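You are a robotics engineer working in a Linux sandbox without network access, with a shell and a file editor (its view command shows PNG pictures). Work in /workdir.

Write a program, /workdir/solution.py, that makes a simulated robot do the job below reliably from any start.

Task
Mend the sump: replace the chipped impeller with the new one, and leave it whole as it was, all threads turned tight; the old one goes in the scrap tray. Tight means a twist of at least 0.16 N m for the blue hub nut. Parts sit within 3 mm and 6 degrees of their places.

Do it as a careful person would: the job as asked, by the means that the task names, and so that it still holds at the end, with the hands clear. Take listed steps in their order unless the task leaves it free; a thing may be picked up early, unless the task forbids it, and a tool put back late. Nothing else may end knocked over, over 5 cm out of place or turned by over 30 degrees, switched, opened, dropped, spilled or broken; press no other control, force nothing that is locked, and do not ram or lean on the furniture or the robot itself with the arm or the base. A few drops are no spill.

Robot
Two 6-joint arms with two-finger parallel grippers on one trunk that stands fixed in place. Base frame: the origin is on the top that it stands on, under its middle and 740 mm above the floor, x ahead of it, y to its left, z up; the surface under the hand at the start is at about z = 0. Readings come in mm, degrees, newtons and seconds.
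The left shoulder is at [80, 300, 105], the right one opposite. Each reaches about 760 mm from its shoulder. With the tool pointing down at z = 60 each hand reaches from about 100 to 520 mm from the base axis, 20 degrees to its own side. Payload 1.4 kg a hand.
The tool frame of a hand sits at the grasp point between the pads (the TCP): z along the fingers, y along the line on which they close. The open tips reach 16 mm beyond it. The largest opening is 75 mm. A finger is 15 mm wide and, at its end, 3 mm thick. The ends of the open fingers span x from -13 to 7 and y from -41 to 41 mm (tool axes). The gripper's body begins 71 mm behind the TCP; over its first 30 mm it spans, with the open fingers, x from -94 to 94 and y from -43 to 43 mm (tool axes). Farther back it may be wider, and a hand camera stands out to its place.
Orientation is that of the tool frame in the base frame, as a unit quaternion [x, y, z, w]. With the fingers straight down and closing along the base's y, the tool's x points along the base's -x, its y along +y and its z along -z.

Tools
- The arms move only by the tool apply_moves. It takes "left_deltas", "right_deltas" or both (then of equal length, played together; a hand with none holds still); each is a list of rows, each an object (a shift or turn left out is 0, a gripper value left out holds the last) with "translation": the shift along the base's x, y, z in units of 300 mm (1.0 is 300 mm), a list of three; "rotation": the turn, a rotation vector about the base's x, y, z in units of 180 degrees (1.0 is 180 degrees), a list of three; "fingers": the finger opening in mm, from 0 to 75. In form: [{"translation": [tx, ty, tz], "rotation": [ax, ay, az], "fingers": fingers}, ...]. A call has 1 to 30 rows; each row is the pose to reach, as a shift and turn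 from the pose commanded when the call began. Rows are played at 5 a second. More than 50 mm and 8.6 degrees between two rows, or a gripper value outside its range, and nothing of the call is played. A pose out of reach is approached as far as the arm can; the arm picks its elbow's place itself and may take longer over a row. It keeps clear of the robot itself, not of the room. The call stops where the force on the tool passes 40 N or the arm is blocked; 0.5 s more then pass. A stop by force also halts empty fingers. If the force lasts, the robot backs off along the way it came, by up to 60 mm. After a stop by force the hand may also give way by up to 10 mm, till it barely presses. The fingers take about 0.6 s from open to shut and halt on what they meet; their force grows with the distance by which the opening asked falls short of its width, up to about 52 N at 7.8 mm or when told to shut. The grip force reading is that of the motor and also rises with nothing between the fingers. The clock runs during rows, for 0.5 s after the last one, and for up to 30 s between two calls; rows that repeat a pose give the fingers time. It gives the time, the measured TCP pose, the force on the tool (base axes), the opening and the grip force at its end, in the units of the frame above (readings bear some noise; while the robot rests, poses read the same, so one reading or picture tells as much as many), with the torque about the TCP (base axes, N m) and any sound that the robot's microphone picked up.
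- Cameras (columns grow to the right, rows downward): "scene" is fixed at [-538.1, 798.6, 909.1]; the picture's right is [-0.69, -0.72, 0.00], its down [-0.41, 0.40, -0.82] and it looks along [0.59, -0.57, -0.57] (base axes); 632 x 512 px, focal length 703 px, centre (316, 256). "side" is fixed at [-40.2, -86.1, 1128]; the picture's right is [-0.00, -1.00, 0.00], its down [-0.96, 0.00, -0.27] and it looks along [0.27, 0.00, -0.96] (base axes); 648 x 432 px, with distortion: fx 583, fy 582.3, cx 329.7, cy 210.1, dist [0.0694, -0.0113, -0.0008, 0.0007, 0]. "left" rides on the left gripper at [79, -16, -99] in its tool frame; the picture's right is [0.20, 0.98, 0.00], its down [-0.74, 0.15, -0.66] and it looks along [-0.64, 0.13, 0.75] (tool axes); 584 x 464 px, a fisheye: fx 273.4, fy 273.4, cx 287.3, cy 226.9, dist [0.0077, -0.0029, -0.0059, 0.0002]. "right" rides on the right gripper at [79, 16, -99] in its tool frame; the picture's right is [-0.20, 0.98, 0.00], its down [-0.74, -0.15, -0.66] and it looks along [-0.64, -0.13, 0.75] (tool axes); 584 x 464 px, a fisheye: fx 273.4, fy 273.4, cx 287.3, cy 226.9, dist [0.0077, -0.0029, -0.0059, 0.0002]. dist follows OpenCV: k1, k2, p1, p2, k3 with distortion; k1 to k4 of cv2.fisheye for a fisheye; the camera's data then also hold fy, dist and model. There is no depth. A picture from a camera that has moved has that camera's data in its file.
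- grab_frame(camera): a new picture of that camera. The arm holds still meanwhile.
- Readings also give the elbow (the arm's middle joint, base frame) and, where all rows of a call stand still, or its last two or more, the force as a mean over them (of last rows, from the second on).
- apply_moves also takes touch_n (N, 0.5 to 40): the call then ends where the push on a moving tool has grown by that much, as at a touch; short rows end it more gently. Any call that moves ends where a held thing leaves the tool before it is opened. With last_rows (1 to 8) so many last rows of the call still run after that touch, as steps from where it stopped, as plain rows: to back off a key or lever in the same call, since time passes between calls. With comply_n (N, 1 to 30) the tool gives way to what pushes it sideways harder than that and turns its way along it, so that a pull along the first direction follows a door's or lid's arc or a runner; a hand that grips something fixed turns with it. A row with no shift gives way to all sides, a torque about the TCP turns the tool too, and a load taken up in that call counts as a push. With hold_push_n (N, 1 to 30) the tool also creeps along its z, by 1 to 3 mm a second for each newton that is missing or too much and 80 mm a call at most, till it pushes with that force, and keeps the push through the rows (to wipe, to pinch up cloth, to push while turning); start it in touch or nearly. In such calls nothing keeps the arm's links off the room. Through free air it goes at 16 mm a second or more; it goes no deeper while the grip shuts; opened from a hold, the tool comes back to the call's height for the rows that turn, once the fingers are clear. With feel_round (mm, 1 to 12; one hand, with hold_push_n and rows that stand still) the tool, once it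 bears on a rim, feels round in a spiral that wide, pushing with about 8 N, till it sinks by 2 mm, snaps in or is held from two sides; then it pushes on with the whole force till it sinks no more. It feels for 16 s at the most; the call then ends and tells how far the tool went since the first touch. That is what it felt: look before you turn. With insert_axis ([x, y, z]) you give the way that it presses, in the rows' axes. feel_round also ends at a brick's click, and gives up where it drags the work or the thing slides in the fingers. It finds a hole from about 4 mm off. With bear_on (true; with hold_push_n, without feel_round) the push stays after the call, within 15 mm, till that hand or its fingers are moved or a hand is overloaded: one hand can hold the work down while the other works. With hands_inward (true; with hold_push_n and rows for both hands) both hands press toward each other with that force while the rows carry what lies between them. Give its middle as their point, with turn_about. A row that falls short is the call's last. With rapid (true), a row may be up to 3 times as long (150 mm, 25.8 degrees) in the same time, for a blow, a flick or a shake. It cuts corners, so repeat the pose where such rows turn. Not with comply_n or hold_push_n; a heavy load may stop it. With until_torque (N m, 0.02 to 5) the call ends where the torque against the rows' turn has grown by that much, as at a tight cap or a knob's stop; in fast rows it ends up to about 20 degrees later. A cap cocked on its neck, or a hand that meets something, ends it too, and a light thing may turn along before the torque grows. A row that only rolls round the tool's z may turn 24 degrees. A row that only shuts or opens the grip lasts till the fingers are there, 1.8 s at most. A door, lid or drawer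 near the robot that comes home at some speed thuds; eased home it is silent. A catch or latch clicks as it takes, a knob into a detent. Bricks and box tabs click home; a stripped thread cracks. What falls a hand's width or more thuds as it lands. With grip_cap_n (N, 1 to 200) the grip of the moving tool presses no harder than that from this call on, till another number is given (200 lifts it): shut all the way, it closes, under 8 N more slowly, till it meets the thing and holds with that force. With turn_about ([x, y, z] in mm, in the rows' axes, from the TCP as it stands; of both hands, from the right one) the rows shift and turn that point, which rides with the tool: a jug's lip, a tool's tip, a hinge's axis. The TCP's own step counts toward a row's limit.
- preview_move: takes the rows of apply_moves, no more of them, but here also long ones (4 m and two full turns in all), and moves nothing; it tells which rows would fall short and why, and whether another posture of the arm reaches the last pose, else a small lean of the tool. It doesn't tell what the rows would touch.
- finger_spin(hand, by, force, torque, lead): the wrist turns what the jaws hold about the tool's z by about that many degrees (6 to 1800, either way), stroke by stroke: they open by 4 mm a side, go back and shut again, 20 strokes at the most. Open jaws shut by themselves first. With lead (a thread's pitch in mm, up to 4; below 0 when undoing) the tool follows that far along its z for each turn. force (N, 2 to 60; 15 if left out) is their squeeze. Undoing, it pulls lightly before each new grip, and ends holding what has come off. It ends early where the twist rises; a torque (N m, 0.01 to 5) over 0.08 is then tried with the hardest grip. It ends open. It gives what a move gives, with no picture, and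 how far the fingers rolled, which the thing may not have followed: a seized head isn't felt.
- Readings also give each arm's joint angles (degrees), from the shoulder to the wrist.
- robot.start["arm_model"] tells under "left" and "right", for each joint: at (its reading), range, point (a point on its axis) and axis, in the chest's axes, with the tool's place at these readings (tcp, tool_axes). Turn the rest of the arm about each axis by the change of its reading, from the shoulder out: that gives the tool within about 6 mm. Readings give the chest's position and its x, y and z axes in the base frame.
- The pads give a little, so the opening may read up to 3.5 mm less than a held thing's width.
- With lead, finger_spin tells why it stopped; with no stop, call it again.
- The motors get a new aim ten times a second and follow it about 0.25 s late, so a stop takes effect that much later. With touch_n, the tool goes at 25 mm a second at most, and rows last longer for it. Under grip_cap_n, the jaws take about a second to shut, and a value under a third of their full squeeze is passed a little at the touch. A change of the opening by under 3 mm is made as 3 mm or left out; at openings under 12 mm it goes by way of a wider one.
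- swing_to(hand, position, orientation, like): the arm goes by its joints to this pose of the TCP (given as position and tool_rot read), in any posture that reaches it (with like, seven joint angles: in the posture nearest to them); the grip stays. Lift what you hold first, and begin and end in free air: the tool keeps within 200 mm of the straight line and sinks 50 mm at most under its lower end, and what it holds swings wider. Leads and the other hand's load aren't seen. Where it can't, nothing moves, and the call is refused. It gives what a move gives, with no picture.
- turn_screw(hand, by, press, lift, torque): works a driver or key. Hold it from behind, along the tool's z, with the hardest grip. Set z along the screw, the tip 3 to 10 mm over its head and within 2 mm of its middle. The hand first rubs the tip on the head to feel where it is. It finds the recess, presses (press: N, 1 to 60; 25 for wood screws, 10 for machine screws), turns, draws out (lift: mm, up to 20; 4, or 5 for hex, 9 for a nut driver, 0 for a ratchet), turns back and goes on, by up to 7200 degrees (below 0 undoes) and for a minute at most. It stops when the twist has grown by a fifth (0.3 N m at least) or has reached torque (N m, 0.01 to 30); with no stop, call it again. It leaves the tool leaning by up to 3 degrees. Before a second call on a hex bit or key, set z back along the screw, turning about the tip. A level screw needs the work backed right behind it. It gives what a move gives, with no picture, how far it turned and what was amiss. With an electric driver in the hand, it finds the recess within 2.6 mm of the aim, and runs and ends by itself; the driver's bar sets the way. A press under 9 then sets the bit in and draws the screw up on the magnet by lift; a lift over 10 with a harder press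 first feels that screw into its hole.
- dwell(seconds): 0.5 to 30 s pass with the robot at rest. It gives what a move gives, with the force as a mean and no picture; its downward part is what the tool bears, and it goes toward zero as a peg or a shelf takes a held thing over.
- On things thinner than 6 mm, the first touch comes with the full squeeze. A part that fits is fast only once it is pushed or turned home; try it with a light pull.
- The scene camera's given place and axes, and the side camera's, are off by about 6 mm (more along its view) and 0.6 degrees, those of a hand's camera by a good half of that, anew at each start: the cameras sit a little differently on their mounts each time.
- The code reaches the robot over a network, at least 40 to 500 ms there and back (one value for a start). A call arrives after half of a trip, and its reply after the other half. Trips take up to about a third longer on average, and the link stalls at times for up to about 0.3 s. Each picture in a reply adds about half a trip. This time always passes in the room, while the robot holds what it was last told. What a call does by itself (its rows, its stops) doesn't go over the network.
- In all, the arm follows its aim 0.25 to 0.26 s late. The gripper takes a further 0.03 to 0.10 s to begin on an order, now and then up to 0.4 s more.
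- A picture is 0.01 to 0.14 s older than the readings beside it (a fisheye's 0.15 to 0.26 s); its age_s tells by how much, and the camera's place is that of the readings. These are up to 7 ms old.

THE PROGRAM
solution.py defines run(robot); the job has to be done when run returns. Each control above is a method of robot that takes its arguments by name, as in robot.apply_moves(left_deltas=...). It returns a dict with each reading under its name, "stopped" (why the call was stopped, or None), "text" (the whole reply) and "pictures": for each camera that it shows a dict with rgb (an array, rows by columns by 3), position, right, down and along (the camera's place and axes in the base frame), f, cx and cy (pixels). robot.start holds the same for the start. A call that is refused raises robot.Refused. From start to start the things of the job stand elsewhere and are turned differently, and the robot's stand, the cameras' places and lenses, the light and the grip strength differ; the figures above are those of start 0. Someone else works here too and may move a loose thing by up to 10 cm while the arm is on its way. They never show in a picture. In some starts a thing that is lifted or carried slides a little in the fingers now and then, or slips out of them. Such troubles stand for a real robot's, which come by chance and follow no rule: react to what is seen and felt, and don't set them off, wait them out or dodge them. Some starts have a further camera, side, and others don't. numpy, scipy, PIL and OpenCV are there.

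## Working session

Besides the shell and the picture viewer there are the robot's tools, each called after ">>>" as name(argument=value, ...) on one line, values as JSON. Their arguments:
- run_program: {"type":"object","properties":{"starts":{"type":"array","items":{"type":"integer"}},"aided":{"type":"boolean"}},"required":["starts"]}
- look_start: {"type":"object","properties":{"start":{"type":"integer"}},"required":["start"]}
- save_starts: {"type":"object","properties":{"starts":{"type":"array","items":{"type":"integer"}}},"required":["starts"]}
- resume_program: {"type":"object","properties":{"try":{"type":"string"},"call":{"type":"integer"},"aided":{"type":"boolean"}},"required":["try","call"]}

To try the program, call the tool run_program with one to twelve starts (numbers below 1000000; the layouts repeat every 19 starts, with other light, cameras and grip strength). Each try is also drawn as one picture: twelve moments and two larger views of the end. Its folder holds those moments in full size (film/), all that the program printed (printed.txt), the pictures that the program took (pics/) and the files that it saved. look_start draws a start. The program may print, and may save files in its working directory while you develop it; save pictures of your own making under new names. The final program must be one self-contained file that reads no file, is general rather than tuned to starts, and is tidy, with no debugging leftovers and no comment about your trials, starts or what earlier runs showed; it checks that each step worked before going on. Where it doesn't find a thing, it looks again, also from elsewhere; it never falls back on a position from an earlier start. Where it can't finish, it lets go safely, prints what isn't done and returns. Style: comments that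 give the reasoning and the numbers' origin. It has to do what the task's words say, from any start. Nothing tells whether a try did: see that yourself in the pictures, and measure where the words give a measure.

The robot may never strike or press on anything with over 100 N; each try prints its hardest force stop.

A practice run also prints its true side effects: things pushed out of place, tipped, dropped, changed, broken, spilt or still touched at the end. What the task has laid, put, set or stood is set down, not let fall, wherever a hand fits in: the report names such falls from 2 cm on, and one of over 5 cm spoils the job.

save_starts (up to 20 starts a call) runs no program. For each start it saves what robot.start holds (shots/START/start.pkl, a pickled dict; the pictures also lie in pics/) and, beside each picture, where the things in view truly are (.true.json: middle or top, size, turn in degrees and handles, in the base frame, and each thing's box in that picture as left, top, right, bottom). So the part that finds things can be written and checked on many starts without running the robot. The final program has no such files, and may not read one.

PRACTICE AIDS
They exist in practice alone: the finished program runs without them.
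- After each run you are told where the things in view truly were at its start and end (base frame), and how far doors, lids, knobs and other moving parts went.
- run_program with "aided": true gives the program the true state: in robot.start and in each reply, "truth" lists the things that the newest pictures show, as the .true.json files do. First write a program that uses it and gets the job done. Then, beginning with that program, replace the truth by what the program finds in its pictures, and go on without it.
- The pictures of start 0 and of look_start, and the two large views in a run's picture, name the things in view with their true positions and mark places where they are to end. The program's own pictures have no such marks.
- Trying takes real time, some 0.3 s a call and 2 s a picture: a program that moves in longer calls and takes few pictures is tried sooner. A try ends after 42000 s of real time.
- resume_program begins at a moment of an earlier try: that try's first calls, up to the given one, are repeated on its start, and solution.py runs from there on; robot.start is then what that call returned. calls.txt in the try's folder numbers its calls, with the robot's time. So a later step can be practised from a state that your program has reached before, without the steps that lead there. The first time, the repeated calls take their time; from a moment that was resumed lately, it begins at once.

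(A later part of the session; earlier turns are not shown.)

```bash
cd /workdir; cat src/p6_plan.py; cat src/p4_bench.py
```

```text
# ---------------------------------------------------------------------------------------------
# Planning: which hand takes a part how, and where the parts wait
# ---------------------------------------------------------------------------------------------

STROKE = 120  # the nut's turn between two grips: half of what the wrist can roll
TILTS = range(-9, 28, 3)  # beyond these the fingertips would scrape what lies under a hub
MARGIN = 5  # by so much a hand strays from its course
TRIES = 100  # a search ends when the robot has refused so many ways
Carry = namedtuple('Carry', 'hand grip goal')  # grip: the part's pose in the tool's frame


def about(pose, margin):
    """The poses that a hand may take as it goes down to a pose."""
    asides = margin * heading(np.arange(0, 360, 90))
    return [frame(aside) @ raised(pose, -margin) for aside in [np.zeros(3), *asides]]


class Planner:
    def __init__(self, bench, hands):
        self.bench, self.hands = bench, hands
        self.berths = {}  # where the parts of the stack are to wait

    def lift_from(self, part, pose):
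        """How far a part has to rise straight before it may move sideways."""
        if not on_sump(pose):
            return max(30 - pose[2, 3], 0)
        return max((STUD_TOP if part in self.bench.stack else RIM_TOP) + 6 - pose[2, 3], 0)

    def turns(self, hand, part, pose, grip):
        """The turns about a part's axis at which the hand can hold it so, each with its cost."""
        bench = self.bench
        # Whatever sits over a part is off while that part is handled.
        gone = bench.parts[:min(bench.parts.index(part), 3)]
        gone = [other for other in gone if other.state == 'seated'] + [part]
        gone += [bench.tray] if part is bench.old else []
        screwed = part is bench.nut and on_sump(pose) and pose[2, 3] > POST_TOP - 3
        points, lift = hand_points(part.hub + GAP), self.lift_from(part, pose)
        found = {}
        for turn in range(0, 360, 15 if part.round else 180):
            tool = turned(pose, turn) @ inverse(grip)
            roll = wrapped(yaw_of(tool) - hand.polar(tool[:3, 3])[0] - screwed * STROKE / 2)
            room = bench.room(placed(tool, points), gone).min() if abs(roll) < 110 else 0
            stroke = [turned(pose, turn - back) @ inverse(grip)
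                      for back in (np.linspace(0, STROKE, 5) if screwed else [0])]
            if room > 2 and all(hand.joints_for(raised(tool, height)) is not None
                                for height in (lift, 0) for tool in stroke):
                found[turn] = abs(roll) / 30 + max(10 - room, 0)
                # The camera sits along the tool's x; from beyond the post it cannot see the shaft.
                found[turn] += 8 * max(tool[1, 0], 0) * (part is bench.new and on_sump(pose))
        return found

    def offers(self, hand, goals):
        """The goals within a hand's range, dearer the farther they are from its best reach."""
        return [(cost + abs(out - 300) / 40, goal) for cost, goal in goals
                if 120 < (out := hand.polar(goal[:3, 3])[1]) < 540]

    def hover(self, part, grip):
        """The tool's pose from which a part is seen and then taken."""
        tool = part.pose @ inverse(grip)
        return raised(tool, 165 - tool[2, 3] if part.aboard else 65)

    def ways(self, part, goals, takes):
        """Ways to take a part to the goals as far as reach and room go, roughly the best first."""
        offers = [(cost + 0.6 * abs(tilt), goal, tilt, hand) for hand in self.hands
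                  for cost, goal in self.offers(hand, goals) for tilt in TILTS]
        offers = (offer for offer in sorted(offers, key=lambda offer: offer[0])
                  if takes(offer[3], offer[2]))
        found, count = [], itertools.count()
        for cost, goal, tilt, hand in itertools.islice(offers, 1000 if part.round else 10000):
            while found and found[0][0] < cost + 3:
                yield heapq.heappop(found)[2:]
            # The screen and the spray arm are to end turned as they were.
            strict = goal is part.seat and part.wide
            for last, put in self.turns(hand, part, goal, part.grip(tilt)).items():
                for first, take in takes(hand, tilt).items():
                    total = cost + take + put + strict * abs(wrapped(last - first)) / 3
                    heapq.heappush(found, (total, next(count), hand, tilt, first, goal, last))
        yield from (way[2:] for way in sorted(found))

    def carry(self, part, goals, margin=MARGIN):
        """The best way to take a part to one of the goals, given as (cost, pose); or None."""
        @functools.cache
        def takes(hand, tilt):
            return self.turns(hand, part, part.pose, part.grip(tilt))

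        approaches, refused = {}, set()
        for hand, tilt, first, goal, last in self.ways(part, goals, takes):
            way = Carry(hand, turned(part.grip(tilt), -first), turned(goal, last - first))
            take, put = (hand, tilt, first), (hand, tilt, id(goal), last)
            if take not in approaches:
                approaches[take] = hand.route(hand.pose, self.hover(part, way.grip))
                if not hand.allows(approaches[take], *about(part.pose @ inverse(way.grip), margin)):
                    del takes(hand, tilt)[first]
            if first in takes(hand, tilt) and put not in refused:
                if self.leads(part, part.pose, way, approaches[take], margin):
                    return way
                refused.add(put)
            if len(refused) == TRIES:
                break
        return None

    def leads(self, part, start, way, approach=(), margin=MARGIN):
        """Whether the hand, after its approach, gets from a part's pose start to the way's goal."""
        tops = [raised(pose, self.lift_from(part, pose)) @ inverse(way.grip)
                for pose in (start, way.goal)]
        route = way.hand.route(*tops, part, way.grip)
        return way.hand.allows(route and [*approach, *route],
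                               *about(way.goal @ inverse(way.grip), margin))

    def drop_off(self, hand):
        """A place on the table for the part in a hand, just as it sits there."""
        part = hand.held
        offers = sorted(self.offers(hand, self.places_for(part)), key=lambda offer: offer[0])
        ways = (Carry(hand, hand.in_hand, turned(place, turn)) for _, place in offers
                for turns in [self.turns(hand, part, place, hand.in_hand)]
                for turn in sorted(turns, key=turns.get)[:2])
        for way in itertools.islice(ways, TRIES):
            if self.leads(part, hand.held_pose, way):
                return way.goal
        raise GiveUp(f'there is no room on the table for the {part.name}')

    def places_for(self, part):
        """Poses on the bare table with their costs: roomy ones near the sump are best."""
        bench = self.bench
        table = MAP[::5, ::5].reshape(-1, 3)
        table = table[self.hands[0].from_robot(table) > 100]  # so far the hand sticks out
        room = np.min([bench.room(MAP, [other for other in bench.parts if other.aboard])]
                      + [other.distance(MAP, pose) for other, pose in self.berths.items()
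                         if other is not part and other.aboard], 0)
        out = np.linalg.norm(table, axis=1)
        # The nut waits till the spray arm is back on, and a push of 10 cm is not to take it under.
        unhandy = out / 60 + (part is bench.nut) * np.maximum(bench.arm.reach + 120 - out, 0) / 15
        places = []
        for yaw in [0] if part.round else range(0, 180, 15):
            spines = table[:, None] + part.spine @ spin(z=yaw).T
            spare = room[cells(spines)].min(1) - part.radius
            costs = np.maximum(30 - spare, 0) / 2 + unhandy
            places += [(cost, upright(place, yaw))
                       for cost, place in zip(costs[spare > 6], table[spare > 6])]
        return places

    def find_berths(self):
        """Gives each part that is still on the post a place to wait, the big ones first."""
        bench = self.bench
        for order in (bench.arm, bench.screen, bench.nut), (bench.screen, bench.arm, bench.nut):
            self.berths = {}
            for part in order:
                if part.state == 'seated':
                    way = self.carry(part, self.places_for(part))
                    if way is None:
                        break
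                    self.berths[part] = way.goal
            else:
                return
        raise GiveUp('there is no room on the table for the parts')


# ---------------------------------------------------------------------------------------------
# The bench: where things are, and where there is room
# ---------------------------------------------------------------------------------------------

CELL = 3
MAP_X, MAP_Y = np.arange(-420, 391, CELL), np.arange(-600, 601, CELL)
MAP = lattice(MAP_X, MAP_Y, [0.0]).reshape(len(MAP_X), len(MAP_Y), 3)
CLUTTER_TOP = 45  # the other jobs' things that lie about are lower than this
LEAFLET_TOP = 265


def cells(points):
    """The map's rows and columns under these points."""
    return tuple(np.clip(np.int32(np.round((points[..., k] - axis[0]) / CELL)), 0, len(axis) - 1)
                 for k, axis in enumerate((MAP_X, MAP_Y)))


def steepness(view, points):
    """The sine of the angle under which the camera looks down on points."""
    rays = view.eye[:3, 3] - points
    return rays[..., 2] / np.linalg.norm(rays, axis=-1)


def spread_out(view, mask, height):
    """The pixels that show the map's cells at some height, and which cells are in good sight."""
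    points = MAP + (0, 0, height)
    pixels = view.pixels(placed(inverse(view.eye), points))
    return pixels, (steepness(view, points) > 0.4) & (sample(mask, pixels) == 0)


def wood_in(views):
    """The table's colour: the median of all that lies about the sump, which is mostly bare."""
    about = (np.abs(MAP - (-60, 0, 0)) < (170, 280, 1)).all(-1) & (np.abs(MAP).max(-1) > 120)
    spreads = [(view.image, *spread_out(view, view.mask, 0)) for view in views]
    return np.median(np.vstack([sample(image, pixels)[seen & about]
                                for image, pixels, seen in spreads]), 0) + 4


def colour_map(view, mask, height):
    """For each colour the map's cells that show it; under 'any' all that are in sight."""
    pixels, seen = spread_out(view, mask, height)
    warmth, tint, light = np.moveaxis(sample(view.shades, pixels), -1, 0)
    # White has a warmth of -0.22, the greys -0.4, the nut's blue -2 and brown +0.45.
    grey = seen & (warmth < -0.11) & (warmth > -1.1) & (np.abs(tint) < 0.15)
    beige = seen & (warmth > -0.11) & (warmth < 0.2) & (np.abs(tint) < 0.1)
    return {'any': seen,
            'wood': beige & (light > -0.8),
            'white': grey & (light > -0.9),
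            'slate': grey & (light < -0.3),
            'blue': seen & (warmth < -1.3),
            'brown': seen & (warmth > 0.25) & (tint > -0.2) & (light < -0.3),
            'red': seen & (warmth > 0.3) & (tint < -0.35)}


def likely_poses(part, maps, allowed):
    """The three poses in which the part's footprint has most of its colour, and wood around."""
    coloured, wooden, seen = (np.float32(np.sum([colours[key] for colours in maps], 0))
                              for key in (part.colour, 'wood', 'any'))
    layers = coloured / np.maximum(seen, 1), np.minimum(wooden, 1), np.minimum(seen, 1)
    reach = int((part.reach + 24) / CELL)
    span = np.arange(-reach, reach + 1) * CELL
    patch = lattice(span, span, [0]).reshape(len(span), len(span), 3)
    yaws = [0] if part.round else np.arange(0, 180, 5)

    def share(layer, zone):
        return cv2.filter2D(layer, -1, np.float32(zone / zone.sum()), borderType=0)

    merits = []
    for yaw in yaws:
        distance = part.distance(patch, upright((0, 0, 0), yaw))
        inside, border = distance < -2, (distance > 6) & (distance < 20)
        # What is out of sight counts half.
        merits.append(share(layers[0] + (1 - layers[2]) / 2, inside)
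                      * share(layers[1] + (1 - layers[2]) / 2, border) * allowed)
    merit, turned = np.max(merits, 0), np.argmax(merits, 0)
    for _ in range(3):
        peak = np.unravel_index(merit.argmax(), merit.shape)
        if merit[peak] > 0.3:
            yield upright(MAP[peak], yaws[turned[peak]])
        merit[np.linalg.norm(MAP - MAP[peak], axis=-1) < 30] = 0


class Bench:
    """The robot's newest readings, and all that is known of the things before it."""

    def __init__(self, robot):
        self.robot, self.reply = robot, robot.start
        # At these grip heights the fingertips, 5.5 mm further down, stay 4 mm or more over the
        # spray arm under the nut, the screen's disc and an impeller's vanes.
        self.nut = Part('hub nut', nut_shape, 'blue', upright((0, 0, 115)), 33, 12, 17)
        self.arm = Part('spray arm', spray_arm_shape, 'slate', upright((0, 0, 94), -90),
                        41.3, 11, 18, core=(132, 0))
        self.screen = Part('filter screen', screen_shape, 'white', upright((0, 0, 72)), 37, 14, 82)
        on_shaft = upright((*SHAFT, 47))
        self.old = Part('chipped impeller', impeller_shape(BROWN), 'brown', on_shaft, 14.8, 17, 24)
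        self.new = Part('new impeller', impeller_shape(WHITE), 'white', on_shaft, 14.8, 17, 24)
        self.tray = Part('scrap tray', tray_shape, 'red', np.eye(4), 0, 0, 8, core=(52, 42))
        self.new.state = self.tray.state = 'lost'
        self.stack = [self.nut, self.arm, self.screen]
        self.parts = self.stack + [self.old, self.new, self.tray]
        self.bare = np.ones(MAP.shape[:2], bool)  # the cells with nothing unknown on them
        self.clutter = np.full(MAP.shape[:2], 1e3)  # the distance to the nearest other cell
        self.far_edge = np.full(len(MAP_Y), 1e3)

    def call(self, control, **arguments):
        self.reply = getattr(self.robot, control)(**arguments)
        return self.reply

    def heard(self, sound):
        return any(row.startswith('heard') and sound in row
                   for row in self.reply['text'].splitlines())

    def shape(self, eye):
        """The sump as it stands now. Parts that have play only hide things."""
        hiding = [placed(part.pose, solid) for part in self.stack for solid in part.solids
                  if part.aboard and part.pose[2, 3] > RIM_TOP]
        return [(NO_EDGES, hiding)] + sump_layers(eye, closed=self.screen.aboard)

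    def hidden(self, view, but=None):
        """The view's mask with the sump and the known parts drawn in, but for one of them."""
        solids = [solid for _, solids in sump_layers(view.eye[:3, 3], True) for solid in solids]
        solids += [placed(part.pose, solid) for part in self.parts for solid in part.solids
                   if part is not but and part.state in ('seated', 'loose')]
        return view.covered(view.mask, solids, inverse(view.eye))

    def hidden_aboard(self, view, part, height):
        """The view's mask with all that stands over a part at this height on the sump."""
        solids = [] if part is self.nut else post_solids(height + 20)
        solids += [placed(other.pose, solid) for other in self.stack for solid in other.solids
                   if other.aboard and other.pose[2, 3] > height]
        return view.covered(view.mask, solids, inverse(view.eye))

    def inspect(self, part, view):
        """Fits a part that lies on or in the sump, near its last pose; None if it is not there."""
        pivot = part.pose[:3, 3]
        mask = self.hidden_aboard(view, part, pivot[2])
        slant = 2 if part.wide or slant_of(part.pose) > 3 else 0.3
        spread = [1, 1, 3, slant, slant, 0.01 if part.round else 3]
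        matches = []
        for turn in [0] if part.round else range(-90, 90, 6):  # the spray arm spins freely
            match = Match(view, view.eye, part.shape, turned(part.pose, turn), mask)
            match.seek(lattice([0], [0], np.arange(-4, 13), [0], [0],
                               [0] if part.round else np.arange(-3, 3.1, 0.5)), pivot, 2)
            matches.append(match.fit(spread, pivot))
        best = max(matches, key=lambda match: match.count)
        # The screen's holes can mislead that search, so the seat itself is always tried, too.
        for pose in best.pose, part.pose:
            match = Match(view, view.eye, part.shape, upright(part.seat[:3, 3], yaw_of(pose)), mask)
            best = max(best, match.fit(spread, pivot), key=lambda match: match.count)
        return best.pose if best.share > 0.5 and best.count >= 15 else None

    def find_aboard(self, part, view):
        """Looks for a part that has fallen onto the sump and may lie askew; True if it is found."""
        floor = RIM_TOP if part is self.nut else part.seat[2, 3]
        if part.wide:  # it has slid down the post, or hangs on it
            middle, slants = np.array([0, 0, floor]), np.arange(-4, 5, 2)
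            steps = lattice([0], [0], np.arange(0, 48, 2), slants, slants,
                            [0] if part.round else 2 * slants)
        else:
            middle, ways = np.r_[part.pose[:2, 3], floor], np.arange(-45, 46, 3)
            steps = lattice(ways, ways, np.arange(0, 54 if part is self.nut else 18, 6))
        mask, matches = self.hidden_aboard(view, part, floor), []
        for slant in lattice(*[np.arange(-32, 33, 8)] * 2):
            guess = frame(middle, spin(*slant) @ spin(z=yaw_of(part.pose)))
            match = Match(view, view.eye, part.shape, guess, mask).seek(steps, middle, 2.5)
            matches.append(match.fit([3, 3, 3, 4, 4, 0.01 if part.round else 4],
                                     match.pose[:3, 3], (7, 5, 3, 2, 2)))
        best = max(matches, key=lambda match: match.count * match.share)
        if found := best.good and on_sump(best.pose):
            part.pose, part.state = best.pose, 'loose'
        return found

    def find(self, part, views, within=1e3):
        """Looks for a part on the table, that far around its last place; True if it is found."""
        masks = [self.hidden(view, part) for view in views]
        maps = [colour_map(view, mask, 8) for view, mask in zip(views, masks)]
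        allowed = np.linalg.norm((MAP - part.pose[:3, 3])[..., :2], axis=-1) < within
        ways = np.arange(-15, 16, 3)
        turns = (0, 90) if part is self.tray else (0,)  # the tray is almost square
        spread = [5, 5, 2.5, 0.4, 0.4, 0.01 if part.round else 5]
        matches = []
        guesses = likely_poses(part, maps, allowed & (MAP[..., 0] < self.far_edge))
        for guess in itertools.chain([part.pose] * (part.state == 'loose'), guesses):
            for view, mask, colours in zip(views, masks, maps):
                for turn in turns if colours['any'][cells(guess[:3, 3])] or len(views) == 1 else []:
                    match = Match(view, view.eye, part.shape, turned(guess, turn), mask)
                    match.seek(lattice(ways, ways), guess[:3, 3], 3)
                    matches.append(match.fit(spread, match.pose[:3, 3], (7, 5, 3, 2, 2)))
            if any(match.good for match in matches):
                best = max(matches, key=lambda match: match.count * match.share)
                # Looks tell a round part's turn not at all and the others' only by half turns.
                turn = wrapped(2 * (yaw_of(best.pose) - yaw_of(part.pose))) / 2
                yaw = yaw_of(part.pose) + (0 if part.round else turn)
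                part.pose, part.state = upright(best.pose[:3, 3], yaw), 'loose'
                self.mark(part.distance(MAP, part.pose) < 12, True)  # it is no longer unknown
                return True
        return False

    def in_tray(self, view):
        """Whether a view shows the tray's floor red, with a third or more of a brown disc on it."""
        colours = colour_map(view, view.mask, 12)
        floor = self.tray.distance(MAP, self.tray.pose) < -7
        brown, red, seen = (colours[key][floor].sum() for key in ('brown', 'red', 'any'))
        return brown > np.pi * (self.old.radius / CELL) ** 2 / 3 and brown + red > 0.6 * seen

    def chart(self, views, untouched):
        """Maps the bare table: what looks like wood and hangs together.

        Seen aslant, a white wall in the shade passes for wood, so only the steeper views count.
        """
        maps = [colour_map(view, self.hidden(view), 0) for view in views]
        steep = np.array([steepness(view, MAP) * colours['any']
                          for view, colours in zip(views, maps)])
        wooden = np.array([colours['wood'] for colours in maps])
        bare = np.uint8((wooden & (steep > steep.max(0) - 0.1)).any(0))
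        bare = cv2.morphologyEx(cv2.medianBlur(bare, 3), cv2.MORPH_OPEN, np.ones((5, 5)))
        patches = cv2.connectedComponents(bare)[1]
        bare = patches == np.bincount(patches[patches > 0]).argmax()
        if untouched:
            # Beyond the sump, what covers more table than the tray could is a standing leaflet.
            depth = 165 // CELL
            covered = minimum_filter1d(~bare, depth, axis=0, origin=-(depth // 2), mode='nearest')
            edge = np.where(covered & (MAP[..., 0] > 110), MAP[..., 0], MAP_X[-1]).min(0)
            self.far_edge = minimum_filter1d(edge, 21)  # 30 mm longer at each end, to be safe
        self.bare = bare & (np.abs(MAP[..., 1]) < 550)  # what lies on it must be wholly on the map
        self.mark(np.abs(MAP).max(-1) < 112, True)  # the sump is reckoned with by its shape

    def mark(self, zone, bare):
        self.bare[zone] = bare
        self.clutter = CELL * cv2.distanceTransform(np.uint8(self.bare), cv2.DIST_L2, 5)

    def is_free(self, part, pose, view):
        """Whether a new view shows the part's place bare. What lies there is put on the map."""
        colours = colour_map(view, self.hidden(view), 0)
        taken = cv2.erode(np.uint8(colours['any'] & ~colours['wood']), np.ones((3, 3))) > 0
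        distance = part.distance(MAP, pose)
        if (taken & (distance < 0)).sum() < 4:
            return True
        self.mark(taken & (distance < 50), False)
        return False

    def room(self, points, without=()):
        """How far each point is from the things on the bench (but for the table itself)."""
        x, y, z = np.moveaxis(points, -1, 0)
        out = np.hypot(x, y)
        rows, columns = cells(points)
        # Each thing is given by the distance from its footprint and by its height.
        things = [(self.clutter[rows, columns], CLUTTER_TOP),
                  (np.maximum(np.abs(x), np.abs(y)) - 100, 7),  # the plate with its bolts
                  (out - RIM_RADIUS, 46), (np.abs(out - 85) - 4, RIM_TOP),  # the tub
                  (np.hypot(x, y + SHAFT[1]) - 21, 68),  # the debris cup
                  (out - POST_RADIUS, POST_TOP), (out - STUD_RADIUS, STUD_TOP)]
        things += [(part.distance(points, part.pose), part.pose[2, 3] + 22) for part in self.parts
                   if part.state in ('seated', 'loose') and part not in without]
        # A leaflet leans back by 20 degrees; it gets 10 mm more, as its place is roughly known.
        things.append(((self.far_edge[columns] - 10 - x) * 0.94 + z * 0.34, LEAFLET_TOP + 10))
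        return np.min([np.maximum(aside, z - top) for aside, top in things], 0)
```

```bash
cd /workdir; cat src/p3_shapes.py; cat src/dev.py; ls dev
```

```text
# ---------------------------------------------------------------------------------------------
# The things of the job and the hand, as measured in close pictures
# ---------------------------------------------------------------------------------------------

def nut_shape(eye):
    return [(drum(17.1, 0, 16.1, BLUE, 48, eye), [rings((17, 0), (17, 17), (14, 20))])]


BLADE = [(24, 15.3), (61, 18.5), (142, 10.1)]  # along the spray arm, and its half width there
BLADE_Z = 1.7, 12.7
NOZZLES = np.array([[40.5, 5], [66.5, -6], [92.6, 5]])


def spray_arm_shape(eye):
    edges, solids = [], []
    for end in (-1, 1):
        for (x0, y0), (x1, y1) in zip(BLADE, BLADE[1:]):
            for side in (-1, 1):
                z = BLADE_Z[0] if side * eye[1] > y0 else BLADE_Z[1]
                edges.append(line((end * x0, side * y0, z), (end * x1, side * y1, z),
                                  (0, side, 0), SLATE, (x1 - x0) // 6))
            solids.append(np.array([[end * x, side * y, z] for x, y in ((x0 - 6, y0), (x1 + 8, y1))
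                                    for side in (-1, 1) for z in BLADE_Z], float))
        edges.append(line((end * 150, -5, BLADE_Z[1]), (end * 150, 5, BLADE_Z[1]),
                          (end, 0, 0), SLATE, 4))
        # The nozzles' bores show against any ground, but only from near and from above.
        edges += [arc(1.15, 16.3, DARK, 8, nozzle) for nozzle in end * NOZZLES
                  if eye[2] < 200 and np.hypot(*(eye[:2] - nozzle)) < 0.6 * eye[2]]
    far = bearing_of(eye) + 180  # the far wall of the hub's hole lies in shade
    hole = arc(11.7, 18.8, DARK, 10, first=far - 70, last=far + 70)
    return [(hole, [rings((21, 0), (21, 20))]), (np.vstack(edges), solids)]


def screen_shape(eye):
    return [(arc(11.6, 21.5, DARK, 16), [rings((19, 3), (19, 22))]),
            (arc(82, 2.8, WHITE, 90), [rings((82, 0), (82, 2.8))])]


def impeller_shape(tone):
    def shape(eye):
        return [(arc(7.9, 20, tone, 16), [rings((8, 2), (8, 21))]),
                (drum(24.2, 0, 0.8, tone, 48, eye), [rings((24, 0), (24, 10))])]
    return shape


def tray_shape(eye):
    edges = []
    for out, reach, half in ((1, 0, 0), 60, 38), ((0, 1, 0), 50, 48):
        for out in np.array(out), -np.array(out):
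            # Of a wall that is seen from outside the foot shows, of the others the top.
            middle = (reach - 1.5) * out if eye @ out > reach else reach * out + (0, 0, 23.5)
            along = half * np.cross(out, (0, 0, 1))
            edges.append(line(middle - along, middle + along, out, RED, 16))
    return [(np.vstack(edges), [lattice([-60, 60], [-50, 50], [0, 25])])]


class Part:
    """A loose part. Its frame lies in the middle of its underside."""

    def __init__(self, name, shape, colour, seat, hub, grip_height, radius, core=(0, 0)):
        self.name, self.shape, self.colour, self.seat = name, shape, colour, seat
        self.hub = hub  # its width between the pads
        self.grip_height = grip_height  # of the pads' middle over its underside
        # Its footprint is all within the radius of a core with these half sides.
        self.radius, self.core = radius, np.array(core)
        self.round, self.reach = not any(core), radius + max(core)
        self.wide = self.reach > 50  # only then do its slant and turn show well
        self.solids = [solid for _, solids in shape(np.array([0, 1, 300])) for solid in solids]
        self.spine = lattice(np.linspace(-core[0], core[0], 1 + core[0] // 6), [0], [0])
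        rim = rings((radius, 0), (radius * 2 / 3, 0), (radius / 3, 0))
        self.underside = np.vstack([point + rim[::1 if self.round else 6] for point in self.spine])
        self.pose = seat  # where it was last seen
        self.state = 'seated'  # or 'held', 'loose', 'scrapped', 'lost'

    @property
    def aboard(self):
        """Whether it lies on or in the sump, in its seat or not."""
        return self.state in ('seated', 'loose') and on_sump(self.pose)

    def distance(self, points, pose):
        """How far points are from its footprint when it has this pose."""
        beyond = np.maximum(np.abs(placed(inverse(pose), points)[..., :2]) - self.core, 0)
        return np.linalg.norm(beyond, axis=-1) - self.radius

    def grip(self, tilt):
        """Its pose in the frame of a tool that holds it by the hub, with this tilt."""
        return frame(PADS) @ inverse(pointing((0, 0, self.grip_height), 0, tilt))


RIM_RADIUS, RIM_TOP = 88.6, 77  # the tub's black rim
POST_RADIUS, POST_TOP = 11, 115  # the post that carries the screen and the spray arm
STUD_RADIUS, STUD_TOP = 6, 127  # the nut's stud on top of it
SHAFT, SHAFT_TOP = (0, -46), 59  # the impeller's shaft


def on_sump(pose):
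    return pose[2, 3] > 30 and np.hypot(*pose[:2, 3]) < RIM_RADIUS


def post_solids(foot):
    return [rings((POST_RADIUS, min(foot, POST_TOP)), (POST_RADIUS, POST_TOP)),
            rings((STUD_RADIUS, POST_TOP), (STUD_RADIUS, STUD_TOP))]


def sump_layers(eye, closed):
    """The bolted-down sump: its post, the rim with the screen in it or not, the blue plate."""
    rim = [tube(85.8, 74, 5.7, 1, 90, eye),
           arc(82, 74.8, BRIGHT, 90) if closed else tube(85.8, 74, 5.7, -1, 90, eye)]
    plate = []
    for out, along in zip(heading(np.arange(0, 360, 90)), heading(np.arange(90, 450, 90))):
        middle = 100 * out + (0, 0, 0.7 if eye @ out > 100 else 3.5)
        plate.append(line(middle - 96 * along, middle + 96 * along, out, BLUE, 30))
        plate.append(drum(4.3, 3.5, 7.2, BRIGHT, 8, eye, 87.4 * (out + along)[:2]))
    return [(NO_EDGES, post_solids(72 if closed else 45)),
            (np.vstack(rim), [rings((90, 76), (89, 58), (75, 20))]), (np.vstack(plate), [])]


PADS = np.array([0, 0, 9.0])  # the middle of the stretch of the pads that meets a hub


def finger_edges(opening):
    """Straight stretches of the fingers' outline: back, outer side (two) and tip."""
    stretches = [((-45.3, 2.0, -30), (-9.8, -0.2, 9), (0, -1, 0), 14),
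                 ((6.4, 7.6, -12), (6.4, 3.5, 11), (0, 1, 0), 8),
                 ((6.3, 24.2, -52), (6.7, 13.1, -26), (0, 1, 0), 8),
                 ((6.3, 0.7, 14.6), (7.0, 2.3, 13.9), (1, 0, 1), 2)]
    pad = np.array([0, opening / 2, 0])
    return np.vstack([line((start + pad) * side, (end + pad) * side, outward * side, DARK, count)
                      for side in np.array([[1, 1, 1], [1, -1, 1]])
                      for start, end, outward, count in stretches])


def hand_solids(opening):
    """The fingers, each in three pieces, and the part of the gripper's body that is in sight."""
    slices = [(14.5, -8, 3), (-12, -29, 8), (-26, -42, 13), (-52, -62, 25), (-71, -62, 25)]
    solids = [np.array([[x, side * (opening / 2 + y), z] for z, back, thick in pair
                        for x, y in ((back, 0), (back, 3), (6.5, thick), (6.5, 0))])
              for side in (-1, 1) for pair in zip(slices, slices[1:])]
    return solids + [lattice([-94, -40, 12], np.linspace(-50, 50, 5), [-62, -140])]


def hand_points(opening):
    """Points all over the fingers, the face of the gripper's body and the camera."""
    share = np.linspace(0, 1, 5)[:, None, None]
    fingers = [(share * piece[:4] + (1 - share) * piece[4:]).reshape(-1, 3)
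               for piece in hand_solids(opening)[:-1]]
    middles = [(points + np.roll(points, 1, 0)) / 2 for points in fingers]
    return np.vstack(fingers + middles + [lattice(np.linspace(-94, 100, 12), [-43, 0, 43], [-71])])


def camera_mount(name):
    """Where a hand's camera is meant to sit, in the tool's frame (from the robot's data)."""
    side = 1 if name == 'left' else -1
    u, _, v = np.linalg.svd([[0.203 * side, -0.7385, -0.643],
                             [0.979, 0.1535 * side, 0.133 * side],
                             [0, -0.6567, 0.754]])
    return frame((79.1, -16.2 * side, -99), u @ v)




# ---- development hooks (not part of the final program) ----
import pickle, time, traceback
np.set_printoptions(suppress=True, linewidth=250, precision=2)
_log = open('log.txt', 'w', buffering=1)
def log(*a): print(*a, file=_log)
_moves = []
_t0 = time.time(); _previews = [0]
class _Kill(Exception): pass
def _guard():
    if time.time() - _t0 > 2700 or _previews[0] > 1500: raise _Kill('dev guard')
_call = Bench.call
def _logged_call(self, control, **kw):
    r = _call(self, control, **kw); self.ncall = getattr(self, 'ncall', 0) + 1
    extra = [l for l in r['text'].split('\n') if not (l.startswith(('left_', 'right_', 'chest', 't:', 'head pan', 'stops so far')) or 'joints allow' in l)]
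    if extra: log('   !!', r['t'], [e.split('; the commanded')[0].split('(the readings')[0] for e in extra])
    _guard()
    return r
Bench.call = _logged_call
_play = Hand.play
def _logged_play(self, aims, *a, **kw):
    q0, a0 = self.joints, self.aim
    try: return _play(self, aims, *a, **kw)
    finally:
        import sys
        f = sys._getframe(1); names = []
        while f and len(names) < 3:
            if not f.f_code.co_name.startswith(('_', '<', 'follow')): names.append(f.f_code.co_name)
            f = f.f_back
        T = self.pose; r = self.bench.reply
        hp = (T @ self.in_hand) if self.held else None
        tr = [(t['centre'], t['yaw'], t['tilt']) for t in r.get('truth') or [] if self.held and 'centre' in t and t['name'].endswith(self.held.name)]
        log(f"{r['t']:.0f}", self.name[0], '<'.join(names), T[:3, 3].round(1), f'yaw {yaw_of(T):.0f} tilt {180-slant_of(T):.1f}', 'F', self.reading('wrist_force'), 'T', self.reading('torque'), 'w', self.opening,
            '' if hp is None else f'part {hp[:3,3].round(1)} sl {slant_of(hp):.1f}', *tr)
        _moves.append(dict(hand=self.name, t=r['t'], by=names, q0=q0, a0=a0, aims=np.array(aims), aim=self.aim, q=self.joints, F=self.reading('wrist_force'), T=self.reading('torque'), p=self.reading('position'), held=self.held and self.held.name, stopped=r['stopped']))
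Hand.play = _logged_play
_fit = Match.fit
_fits = []
def _logged_fit(self, *a, **kw):
    p0 = self.pose; _fit(self, *a, **kw)
    _fits.append(f'{getattr(self.shape, "__name__", "?")}:{self.share:.2f}/{self.count} d{step(p0, self.pose).round(1)}'); return self
Match.fit = _logged_fit
_vinit = View.__init__
def _v(self, pic): _vinit(self, pic); self.pic = pic
View.__init__ = _v
_look = Hand.look; _n = [0]
def _logged_look(self):
    _n[0] += 1; before = dict(offsets=self.offsets.copy(), origin=self.origin.copy(), in_hand=self.in_hand, n=len(self.sightings))
    if _fits: log('     fits', *_fits); _fits.clear()
    v = _look(self)
    pic = dict(v.pic); pic['rgb'] = cv2.imencode('.png', np.asarray(pic['rgb']))[1]
    pickle.dump(dict(pic=pic, hand=self.name, q=self.joints, w=self.opening, mount=self.mount, eye=v.eye, before=before, offsets=self.offsets, origin=self.origin, sighted=v.sighted,
                     sighting=self.sightings[-1] if v.sighted else None, held=self.held and self.held.name, in_hand=self.in_hand, wood=self.wood, truth=self.bench.reply.get('truth'),
                     parts={p.name: (p.state, p.pose) for p in self.bench.parts}), open(f'look_{_n[0]:03d}.pkl', 'wb'))
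    log(f'  LOOK {_n[0]}', self.name[0], v.sighted, *_fits, 'S', self.origin.round(1), '' if not self.held else f'inhand {self.in_hand[:3,3].round(1)}'); _fits.clear()
    return v
Hand.look = _logged_look
_run = run
def run(robot):
    t0 = time.time()
    try: _run(robot)
    except Exception: log(traceback.format_exc()); print(traceback.format_exc()[-600:])
    pickle.dump((_moves, {k: robot.start[k] for k in ('arm_model', 'chest position', 'chest axes') if k in robot.start}), open('moves.pkl', 'wb'))
    log('real', time.time() - t0, 'cpu', time.process_time())
_carry = Planner.carry
def _logged_carry(self, part, goals, *a):
    t = time.process_time(); w = _carry(self, part, goals, *a)
    if w is None: log('  PLAN', part.name, None); return w
    T0, T1 = part.pose @ inverse(w.grip), w.goal @ inverse(w.grip)
    log('  PLAN', part.name, w.hand.name, 'from', part.pose[:3, 3].round(), 'to', w.goal[:3, 3].round(), f'yaws {yaw_of(T0):.0f} {yaw_of(T1):.0f} tilt {180 - slant_of(T0):.0f} cpu {time.process_time() - t:.1f}', *a)
    return w
Planner.carry = _logged_carry
_find = Bench.find
def _logged_find(self, part, views, **kw):
    ok = _find(self, part, views, **kw); log('  FIND', part.name, ok, part.pose[:3, 3].round(1), f'yaw {yaw_of(part.pose):.1f}', *_fits[-2:]); _fits.clear(); return ok
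Bench.find = _logged_find
_allows = Hand.allows
def _logged_allows(self, route, *poses):
    _previews[0] += 1; _guard(); ok = _allows(self, route, *poses)
    pose = poses[0] if poses else route and route[-1]
    if not ok: log('  refused', self.name, None if pose is None else (pose[:3, 3].round(), f'yaw {yaw_of(pose):.0f} tilt {180-slant_of(pose):.0f}'), 'no route' if route is None else '')
    return ok
Hand.allows = _logged_allows
_inspect = Bench.inspect
def _logged_inspect(self, part, view):
    n = len(_fits); p = _inspect(self, part, view); best = max(_fits[n:], key=lambda f: int(f.split('/')[1].split()[0])); del _fits[n:]
    log('  INSPECT', part.name, None if p is None else step(part.seat, p).round(1), best); return p
Bench.inspect = _logged_inspect
_see_held = Hand.see_held
def _logged_see_held(self, view):
    n = len(_fits); ok = _see_held(self, view); best = max(_fits[n:], key=lambda f: int(f.split('/')[1].split()[0])); _fits[n:] = [best]; return ok
Hand.see_held = _logged_see_held
def _traced(name):
    f = getattr(Job, name)
    def g(self, *a, **kw):
        log(f"STEP {self.bench.reply['t']:.0f} c{getattr(self.bench, 'ncall', 0)}", name, *[x.name for x in a if hasattr(x, 'name')])
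        r = f(self, *a, **kw)
        if name in ('snap_on', 'slip_on', 'start_nut'): log('STEP   ->', r)
        return r
    setattr(Job, name, g)
for _name in 'begin empty search take_off scrap put_on finish snap_on slip_on start_nut tighten_nut stand_down'.split(): _traced(_name)
_advance = Job.advance
def _logged_advance(self):
    _dump(self)
    try: _advance(self)
    except Exception as e: log(f"STEP {self.bench.reply['t']:.0f} !!!!", type(e).__name__, e); raise
Job.advance = _logged_advance

_feel = Hand.feel_in
def _logged_feel(self, goal):
    log('STEP   feel'); r = _feel(self, goal); log('STEP   feel ->', r); return r
Hand.feel_in = _logged_feel
def _dump(job):
    b = job.bench
    if not job.begun: pickle.dump(dict(b.robot.start), open('start.pkl', 'wb')); return
    pickle.dump(dict(job={k: v for k, v in vars(job).items() if isinstance(v, (bool, int, float, str))},
        bench={k: np.float32(v) if v.dtype == float else v for k, v in vars(b).items() if isinstance(v, np.ndarray)}, parts={p.name: (p.state, p.pose) for p in b.parts},
        berths={p.name: v for p, v in job.planner.berths.items()},
        hands=[{k: (v.name if isinstance(v, Part) else v) for k, v in vars(h).items() if k not in ('bench', 'chain')} for h in job.hands]), open(f"state_{b.reply['t']:.0f}.pkl", 'wb'))
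def _restore(job, run, t):
    s = pickle.load(open(f'/workdir/runs/{run}/state_{t}.pkl', 'rb')); b = job.bench; named = {p.name: p for p in b.parts}
    vars(job).update(s['job']); vars(b).update(s['bench'])
    for n, (st, pose) in s['parts'].items(): named[n].state, named[n].pose = st, pose
    job.planner.berths = {named[n]: v for n, v in s['berths'].items()}
    for h, d in zip(job.hands, s['hands']): vars(h).update(d); h.held = named.get(d['held'])
RESUME = None
_init = Job.__init__
def _resumed_init(self, robot):
    if not RESUME: return _init(self, robot)
    class R:
        start = pickle.load(open(f'/workdir/runs/{RESUME[0]}/start.pkl', 'rb'))
    _init(self, R); self.bench.robot, self.bench.reply = robot, robot.start; _restore(self, *RESUME)
Job.__init__ = _resumed_init
ba.py
ba1.py
ba2.py
ba3.py
ba4.py
bak
bias.py
cam.py
charts.py
dl.py
e1.py
e10.py
e11.py
e12.py
e13.py
e14.py
e15.py
e16.py
e17.py
e18.py
e19.py
e2.py
e3.py
e4.py
e5.py
e6.py
e7.py
e8.py
e9.py
ed.py
edge.py
end.py
imp.py
insp.py
kin.py
l.py
lg.sh
mk.sh
mont.py
mounts.pkl
ov.py
plans.sh
troubles.py
views.pkl
x_lib.py
x_st0.py
```

```bash
cd /workdir; cat src/p2_vision.py; cat runs/036_start411/printed.txt; ls runs/036_start411/pics | head -100; head -20 runs/036_start411/calls.txt
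```

```text
# ---------------------------------------------------------------------------------------------
# Seeing: known shapes are laid over the edges in a hand camera's picture
# ---------------------------------------------------------------------------------------------
# A shape is a function that takes the eye's place in the thing's own frame and gives its layers,
# from the top down. A layer is (edges, solids). Each row of edges holds a point, its tangent, its
# outward direction and the mix of red, green and blue that rises outward across it. Solids are
# convex clouds of points, which hide the layers under them.

DARK = np.array([1, 1, 1]) / 3  # the tones of things, by what sets them off from their ground
BRIGHT = -DARK
BLUE = np.array([1, 0, -1])
BROWN = -BLUE
WHITE = np.array([0, 0, -1])  # white and light grey differ most from wood in their blue
SLATE = np.array([1, 0, 0])  # dark grey differs most from wood in its red
RED = np.array([0, 1, 0])  # and red in its green
NO_EDGES = np.zeros((0, 12))


def line(start, end, outward, tone, count):
    start, end = np.array(start, float), np.array(end, float)
    points = start + (end - start) * (np.arange(count)[:, None] + 0.5) / count
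    rest = np.r_[(end - start) / np.linalg.norm(end - start), outward, tone]
    return np.hstack([points, np.tile(rest, (count, 1))])


def arc(radius, z, tone, count, centre=(0, 0), first=0, last=360):
    angles = first + (last - first) * (np.arange(count) + 0.5) / count
    return np.hstack([heading(angles) * radius + [*centre, z], heading(angles + 90),
                      heading(angles), np.tile(tone, (count, 1))])


def drum(radius, low, high, tone, count, eye, centre=(0, 0)):
    """The outline of an upright cylinder: the far half of its top, the near half of its foot."""
    near = bearing_of(eye[:2] - centre)
    half = np.degrees(np.arccos(radius / max(np.hypot(*(eye[:2] - centre)), radius)))
    edges = [arc(radius, high, tone, count // 2, centre, near + half, near + 360 - half),
             arc(radius, low, tone, count // 2, centre, near - half, near + half)]
    for side in heading(np.array([near - half, near + half])):
        edges.append(line(side * radius + [*centre, low], side * radius + [*centre, high],
                          side, tone, 1 + int(count * (high - low) / (9 * radius))))
    return np.vstack(edges)


def tube(radius, z, thickness, side, count, eye):
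    """The outer (side 1) or inner (side -1) outline of a dark, level O-ring."""
    edges = arc(radius, z, DARK, count)
    outward = np.cross(edges[:, 3:6], eye - edges[:, :3])
    edges[:, 6:9] = side * outward / np.linalg.norm(outward, axis=1, keepdims=True)
    edges[:, :3] += thickness / 2 * edges[:, 6:9]
    return edges


def rings(*sizes, centre=(0, 0)):
    """A round solid from (radius, height) pairs."""
    return np.vstack([heading(np.arange(0, 360, 15)) * r + [*centre, z] for r, z in sizes])


def sample(image, pixels):
    pixels = np.float32(pixels)
    return cv2.remap(image, pixels[..., 0], pixels[..., 1], cv2.INTER_LINEAR,
                     borderMode=cv2.BORDER_REPLICATE)


class View:
    """A picture from a hand's fisheye camera. Points are given in the camera's own frame."""

    def __init__(self, picture):
        self.image = cv2.GaussianBlur(np.float32(picture['rgb']), (0, 0), 0.7)
        self.focal = np.array([picture['f'], picture.get('fy', picture['f'])])
        self.middle = np.array([picture['cx'], picture['cy']])
        self.bend = np.r_[picture['dist'][3::-1], 1]
        # The lens's image circle ends a little beyond the picture's sides; outside it is black.
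        rows, columns = np.indices(self.image.shape[:2])
        off_middle = np.hypot(columns - self.middle[0], rows - self.middle[1])
        self.blind = np.uint8(off_middle > 0.49 * columns.shape[1])
        self.blind[:4] = self.blind[-4:] = 1

    def compare_with(self, wood):
        """Gives each pixel's warmth, tint and light, as logarithms, against the table's wood.

        The cameras' colour casts differ, so colours mean something only beside the wood's. Its
        own warmth drifts by 0.1 with the light's sheen, so that is taken from the wood nearby.
        """
        red, green, blue = np.moveaxis(np.log((self.image + 4) / np.float32(wood)), -1, 0)
        warmth, tint, light = (cv2.GaussianBlur(shade, (0, 0), 1) for shade in (
            red - blue, green - (red + blue) / 2, (red + green + blue) / 3))
        plain = (self.mask == 0) & (np.abs(tint) < 0.08) & (light > -0.7)
        drift = 0
        for _ in range(3):
            wooden = np.float32(plain & (warmth - drift > -0.07) & (warmth - drift < 0.2))
            total, share = (cv2.blur(cv2.blur(layer, (99, 99)), (99, 99))
                            for layer in (wooden * warmth, wooden))
            drift = total / (share + 0.01)
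        self.shades = np.dstack([warmth - drift, tint, light])

    def pixels(self, points):
        off_axis = np.hypot(points[..., 0], points[..., 1]) + 1e-9
        angle = np.arctan2(off_axis, points[..., 2])
        reach = angle * np.polyval(self.bend, np.minimum(angle ** 2, 2)) / off_axis
        return points[..., :2] * reach[..., None] * self.focal + self.middle

    def covered(self, mask, solids, pose):
        """The mask with these solids drawn in, and a seam of 3 pixels for blur and error."""
        mask = mask.copy()
        for solid in solids:
            hull = cv2.convexHull(np.int32(np.round(self.pixels(placed(pose, solid)))))
            cv2.fillConvexPoly(mask, hull, 1)
            cv2.polylines(mask, [hull], True, 1, 6)
        return mask

    def outline(self, shape, pose, mask):
        """The edges of a shape that are in sight: their points, pixels, normals and tones."""
        shown = []
        for edges, solids in shape(inverse(pose)[:3, 3]):
            if len(edges):
                pixels = self.pixels(placed(pose, edges[:, :3]))
                shown.append(edges[sample(mask, pixels[None])[0] == 0])
            mask = self.covered(mask, solids, pose)
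        edges = np.vstack(shown)
        points = placed(pose, edges[:, :3])
        pixels = self.pixels(points)
        along, outward = (self.pixels(points + 0.2 * edges[:, k:k + 3] @ pose[:3, :3].T) - pixels
                          for k in (3, 6))
        normals = along[:, ::-1] * [1, -1]
        normals *= (np.sign((normals * outward).sum(1)) / (np.hypot(*along.T) + 1e-9))[:, None]
        return points, pixels, normals, edges[:, 9:]

    def edge_offsets(self, pixels, normals, tones, window):
        """How far along its normal each edge truly lies, and its contrast over one pixel."""
        offsets = np.arange(-window - 1, window + 1.1, 0.5)
        track = pixels[:, None] + offsets[:, None] * normals[:, None]
        aside = normals[:, None, ::-1] * [1, -1]
        colours = sum(sample(self.image, track + k * aside) for k in (-1, 0, 1)) / 3
        profile = (colours * tones[:, None]).sum(2)
        rise = profile[:, 2:] - profile[:, :-2]
        before, peak, after = rise[:, :-2], rise[:, 1:-1], rise[:, 2:]
        contrast = peak / (colours[:, 2:-2].mean(2) + 8) * ((peak > before) & (peak >= after))
        # Among clear edges the nearest one wins, not the strongest.
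        merit = np.minimum(contrast, 0.2) * np.exp(-0.5 * (offsets[2:-2] / window) ** 2)
        best = np.arange(len(merit)), merit.argmax(1)
        curve = np.minimum((before - 2 * peak + after)[best], -1e-6)
        return offsets[2:-2][best[1]] + 0.25 * (before - after)[best] / curve, contrast[best]


class Match:
    """Finds a thing's pose in a view. The eye (camera pose) and the thing share any one frame."""

    def __init__(self, view, eye, shape, pose, mask):
        self.view, self.eye, self.shape, self.pose, self.mask = view, eye, shape, pose, mask
        self.share, self.count, self.weight = 0.0, 0, np.zeros((6, 6))

    @property
    def good(self):
        return self.share > 0.65 and self.count >= 20

    def outline(self):
        points, *rest = self.view.outline(self.shape, inverse(self.eye) @ self.pose, self.mask)
        return placed(self.eye, points), *rest

    def seek(self, steps, pivot, span):
        """Takes that one of the steps after which the edges, span pixels wide, show best."""
        points, _, normals, tones = self.outline()
        if len(points) < 8:
            return self
        thinned = slice(None, None, 1 + len(points) // 150)
        points, normals, tones = points[thinned], normals[thinned], tones[thinned]
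        steps = np.pad(steps, ((0, 0), (0, 6 - steps.shape[1])))[:, None]
        tried = points + steps[..., :3] + np.cross(np.radians(steps[..., 3:]), points - pivot)
        pixels = self.view.pixels(placed(inverse(self.eye), tried))
        inner, outer = (sample(self.view.image, pixels + k * span * normals) for k in (-1, 1))
        contrast = ((outer - inner) * tones).sum(2) / ((outer + inner).mean(2) / 2 + 8)
        merit = (np.clip(contrast, -0.3, 0.5) * (sample(self.mask, pixels) == 0)).sum(1)
        self.pose = stepped(self.pose, steps[merit.argmax(), 0], pivot)
        return self

    def fit(self, spread, pivot, windows=(5, 3, 2, 2)):
        """Pulls the outline onto the edges, within ever narrower windows of pixels.

        spread tells how far each of a step's six numbers may be off beforehand. Afterwards count
        edge points, that share of those in sight, lie within a pixel of an edge, and weight is
        the inverse covariance that the picture alone gives for a step about the pivot.
        """
        first, total, prior = self.pose, np.zeros(6), np.diag(1.0 / np.square(spread))
        for window in windows:
            points, pixels, normals, tones = self.outline()
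            if len(points) < 8:
                self.share, self.count = 0.0, 0
                break
            offsets, contrast = self.view.edge_offsets(pixels, normals, tones, window)
            clear = contrast > 0.035
            nudged = self.view.pixels(placed(inverse(self.eye), points + 0.1 * np.eye(3)[:, None]))
            slope = ((nudged - pixels) * normals).sum(2).T / 0.1
            slope = np.hstack([slope, np.radians(np.cross(points - pivot - total[:3], slope))])
            change = np.zeros(6)
            for tolerance in np.array([0.6, 0.35, 0.25, 0.25]) * window:
                # An edge is good to a quarter of a pixel, but neighbours err alike: all the
                # points together count as no more than 40.
                trust = clear / (1 + ((offsets - slope @ change) / tolerance) ** 2) ** 2
                trust *= min(1, 40 / max(clear.sum(), 1)) / 0.25 ** 2
                self.weight = slope.T @ (slope * trust[:, None])
                change = np.linalg.solve(self.weight + prior,
                                         slope.T @ (trust * offsets) - prior @ total)
            total += change
            self.pose = stepped(first, total, pivot)
            agrees = clear & (np.abs(offsets - slope @ change) < 1)
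            self.share, self.count = agrees.mean(), agrees.sum()
        return self


The sump is mended.
000_left.json
000_left.png
000_right.json
000_right.png
000_scene.json
000_scene.png
000_side.json
000_side.png
006_left.json
006_left.png
010_left.json
010_left.png
014_left.json
014_left.png
018_left.json
018_left.png
022_left.json
022_left.png
026_right.json
026_right.png
030_right.json
030_right.png
033_right.json
033_right.png
037_right.json
037_right.png
041_right.json
041_right.png
069_left.json
069_left.png
080_left.json
080_left.png
206_left.json
206_left.png
210_left.json
210_left.png
219_left.json
219_left.png
225_right.json
225_right.png
233_left.json
233_left.png
244_left.json
244_left.png
247_left.json
247_left.png
255_left.json
255_left.png
260_left.json
260_left.png
268_left.json
268_left.png
279_left.json
279_left.png
282_left.json
282_left.png
290_left.json
290_left.png
299_right.json
299_right.png
315_right.json
315_right.png
320_right.json
320_right.png
323_right.json
323_right.png
331_right.json
331_right.png
345_right.json
345_right.png
355_right.json
355_right.png
358_right.json
358_right.png
364_right.json
364_right.png
407_right.json
407_right.png
416_left.json
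416_left.png
427_left.json
427_left.png
430_left.json
430_left.png
435_left.json
435_left.png
463_left.json
463_left.png
473_left.json
473_left.png
484_left.json
484_left.png
487_left.json
487_left.png
492_left.json
492_left.png
509_left.json
509_left.png
517_left.json
517_left.png
1 2.1 s apply_moves
2 4.2 s apply_moves
3 7.2 s apply_moves
4 8.6 s dwell
5 8.9 s grab_frame
6 12.5 s apply_moves
7 13.8 s dwell
8 14.2 s grab_frame
9 17.5 s apply_moves
10 18.9 s dwell
11 19.3 s grab_frame
12 22.8 s apply_moves
13 24.1 s dwell
14 24.5 s grab_frame
15 27.9 s apply_moves
16 29.3 s dwell
17 29.7 s grab_frame
18 32.9 s apply_moves
19 34.3 s dwell
20 34.6 s grab_frame
```

```bash
cd /workdir; cat dev/mont.py; cat dev/end.py; cat > /tmp/m411.py <<'E'
import cv2, numpy as np, sys
run=sys.argv[1]; names=sys.argv[2:]
ims=[]
for n in names:
    im=cv2.imread(f'/workdir/runs/{run}/pics/{n}.png'); cv2.putText(im,n,(5,20),0,0.7,(0,255,255),2); ims.append(im)
while len(ims)%3: ims.append(np.zeros_like(ims[0]))
cv2.imwrite('/tmp/m.png',np.vstack([np.hstack(ims[i:i+3]) for i in range(0,len(ims),3)]))
E
python3 /tmp/m411.py 036_start411 260_left 268_left 279_left 282_left 427_left 430_left 435_left 463_left 473_left
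```

```text
import cv2,numpy as np,sys,pickle
def load(f):
    if f.endswith('.pkl'): return pickle.load(open(f,'rb'))['pic']['rgb'][...,::-1].copy()
    return cv2.imread(f)
if __name__=='__main__':
    cols=int(sys.argv[1]); sc=float(sys.argv[2]); fs=sys.argv[3:]
    crop=None
    if ',' in fs[0]: crop=[int(x) for x in fs[0].split(',')]; fs=fs[1:]
    ims=[load(f) for f in fs]
    if crop: ims=[i[crop[1]:crop[3],crop[0]:crop[2]] for i in ims]
    h,w=ims[0].shape[:2]
    ims=[cv2.resize(i,(int(w*sc),int(h*sc)),interpolation=cv2.INTER_CUBIC if sc>1 else cv2.INTER_AREA) for i in ims]
    for i,f in zip(ims,fs): cv2.putText(i,f.split('/')[-1][:-4],(3,12),0,0.45,(0,255,255),1)
    while len(ims)%cols: ims.append(ims[0]*0)
    cv2.imwrite('/tmp/m.png',np.vstack([np.hstack(ims[i:i+cols]) for i in range(0,len(ims),cols)]))
import sys,glob,pickle
for d in sys.argv[1:]:
    out={}
    for f in sorted(glob.glob(d+'/look_*.pkl')):
        for t in pickle.load(open(f,'rb'))['truth'] or []:
            if t.get('centre') is not None and any(k in t['name'] for k in ('impeller','screen','spray','hub nut','scrap tray')): out[t['name'].split()[-2][:4]]=(*map(int,t['centre']),int(t['yaw']),int(t['tilt']))
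    print(d[5:],*[f'{k}{v}'.replace(' ','') for k,v in out.items()])
```

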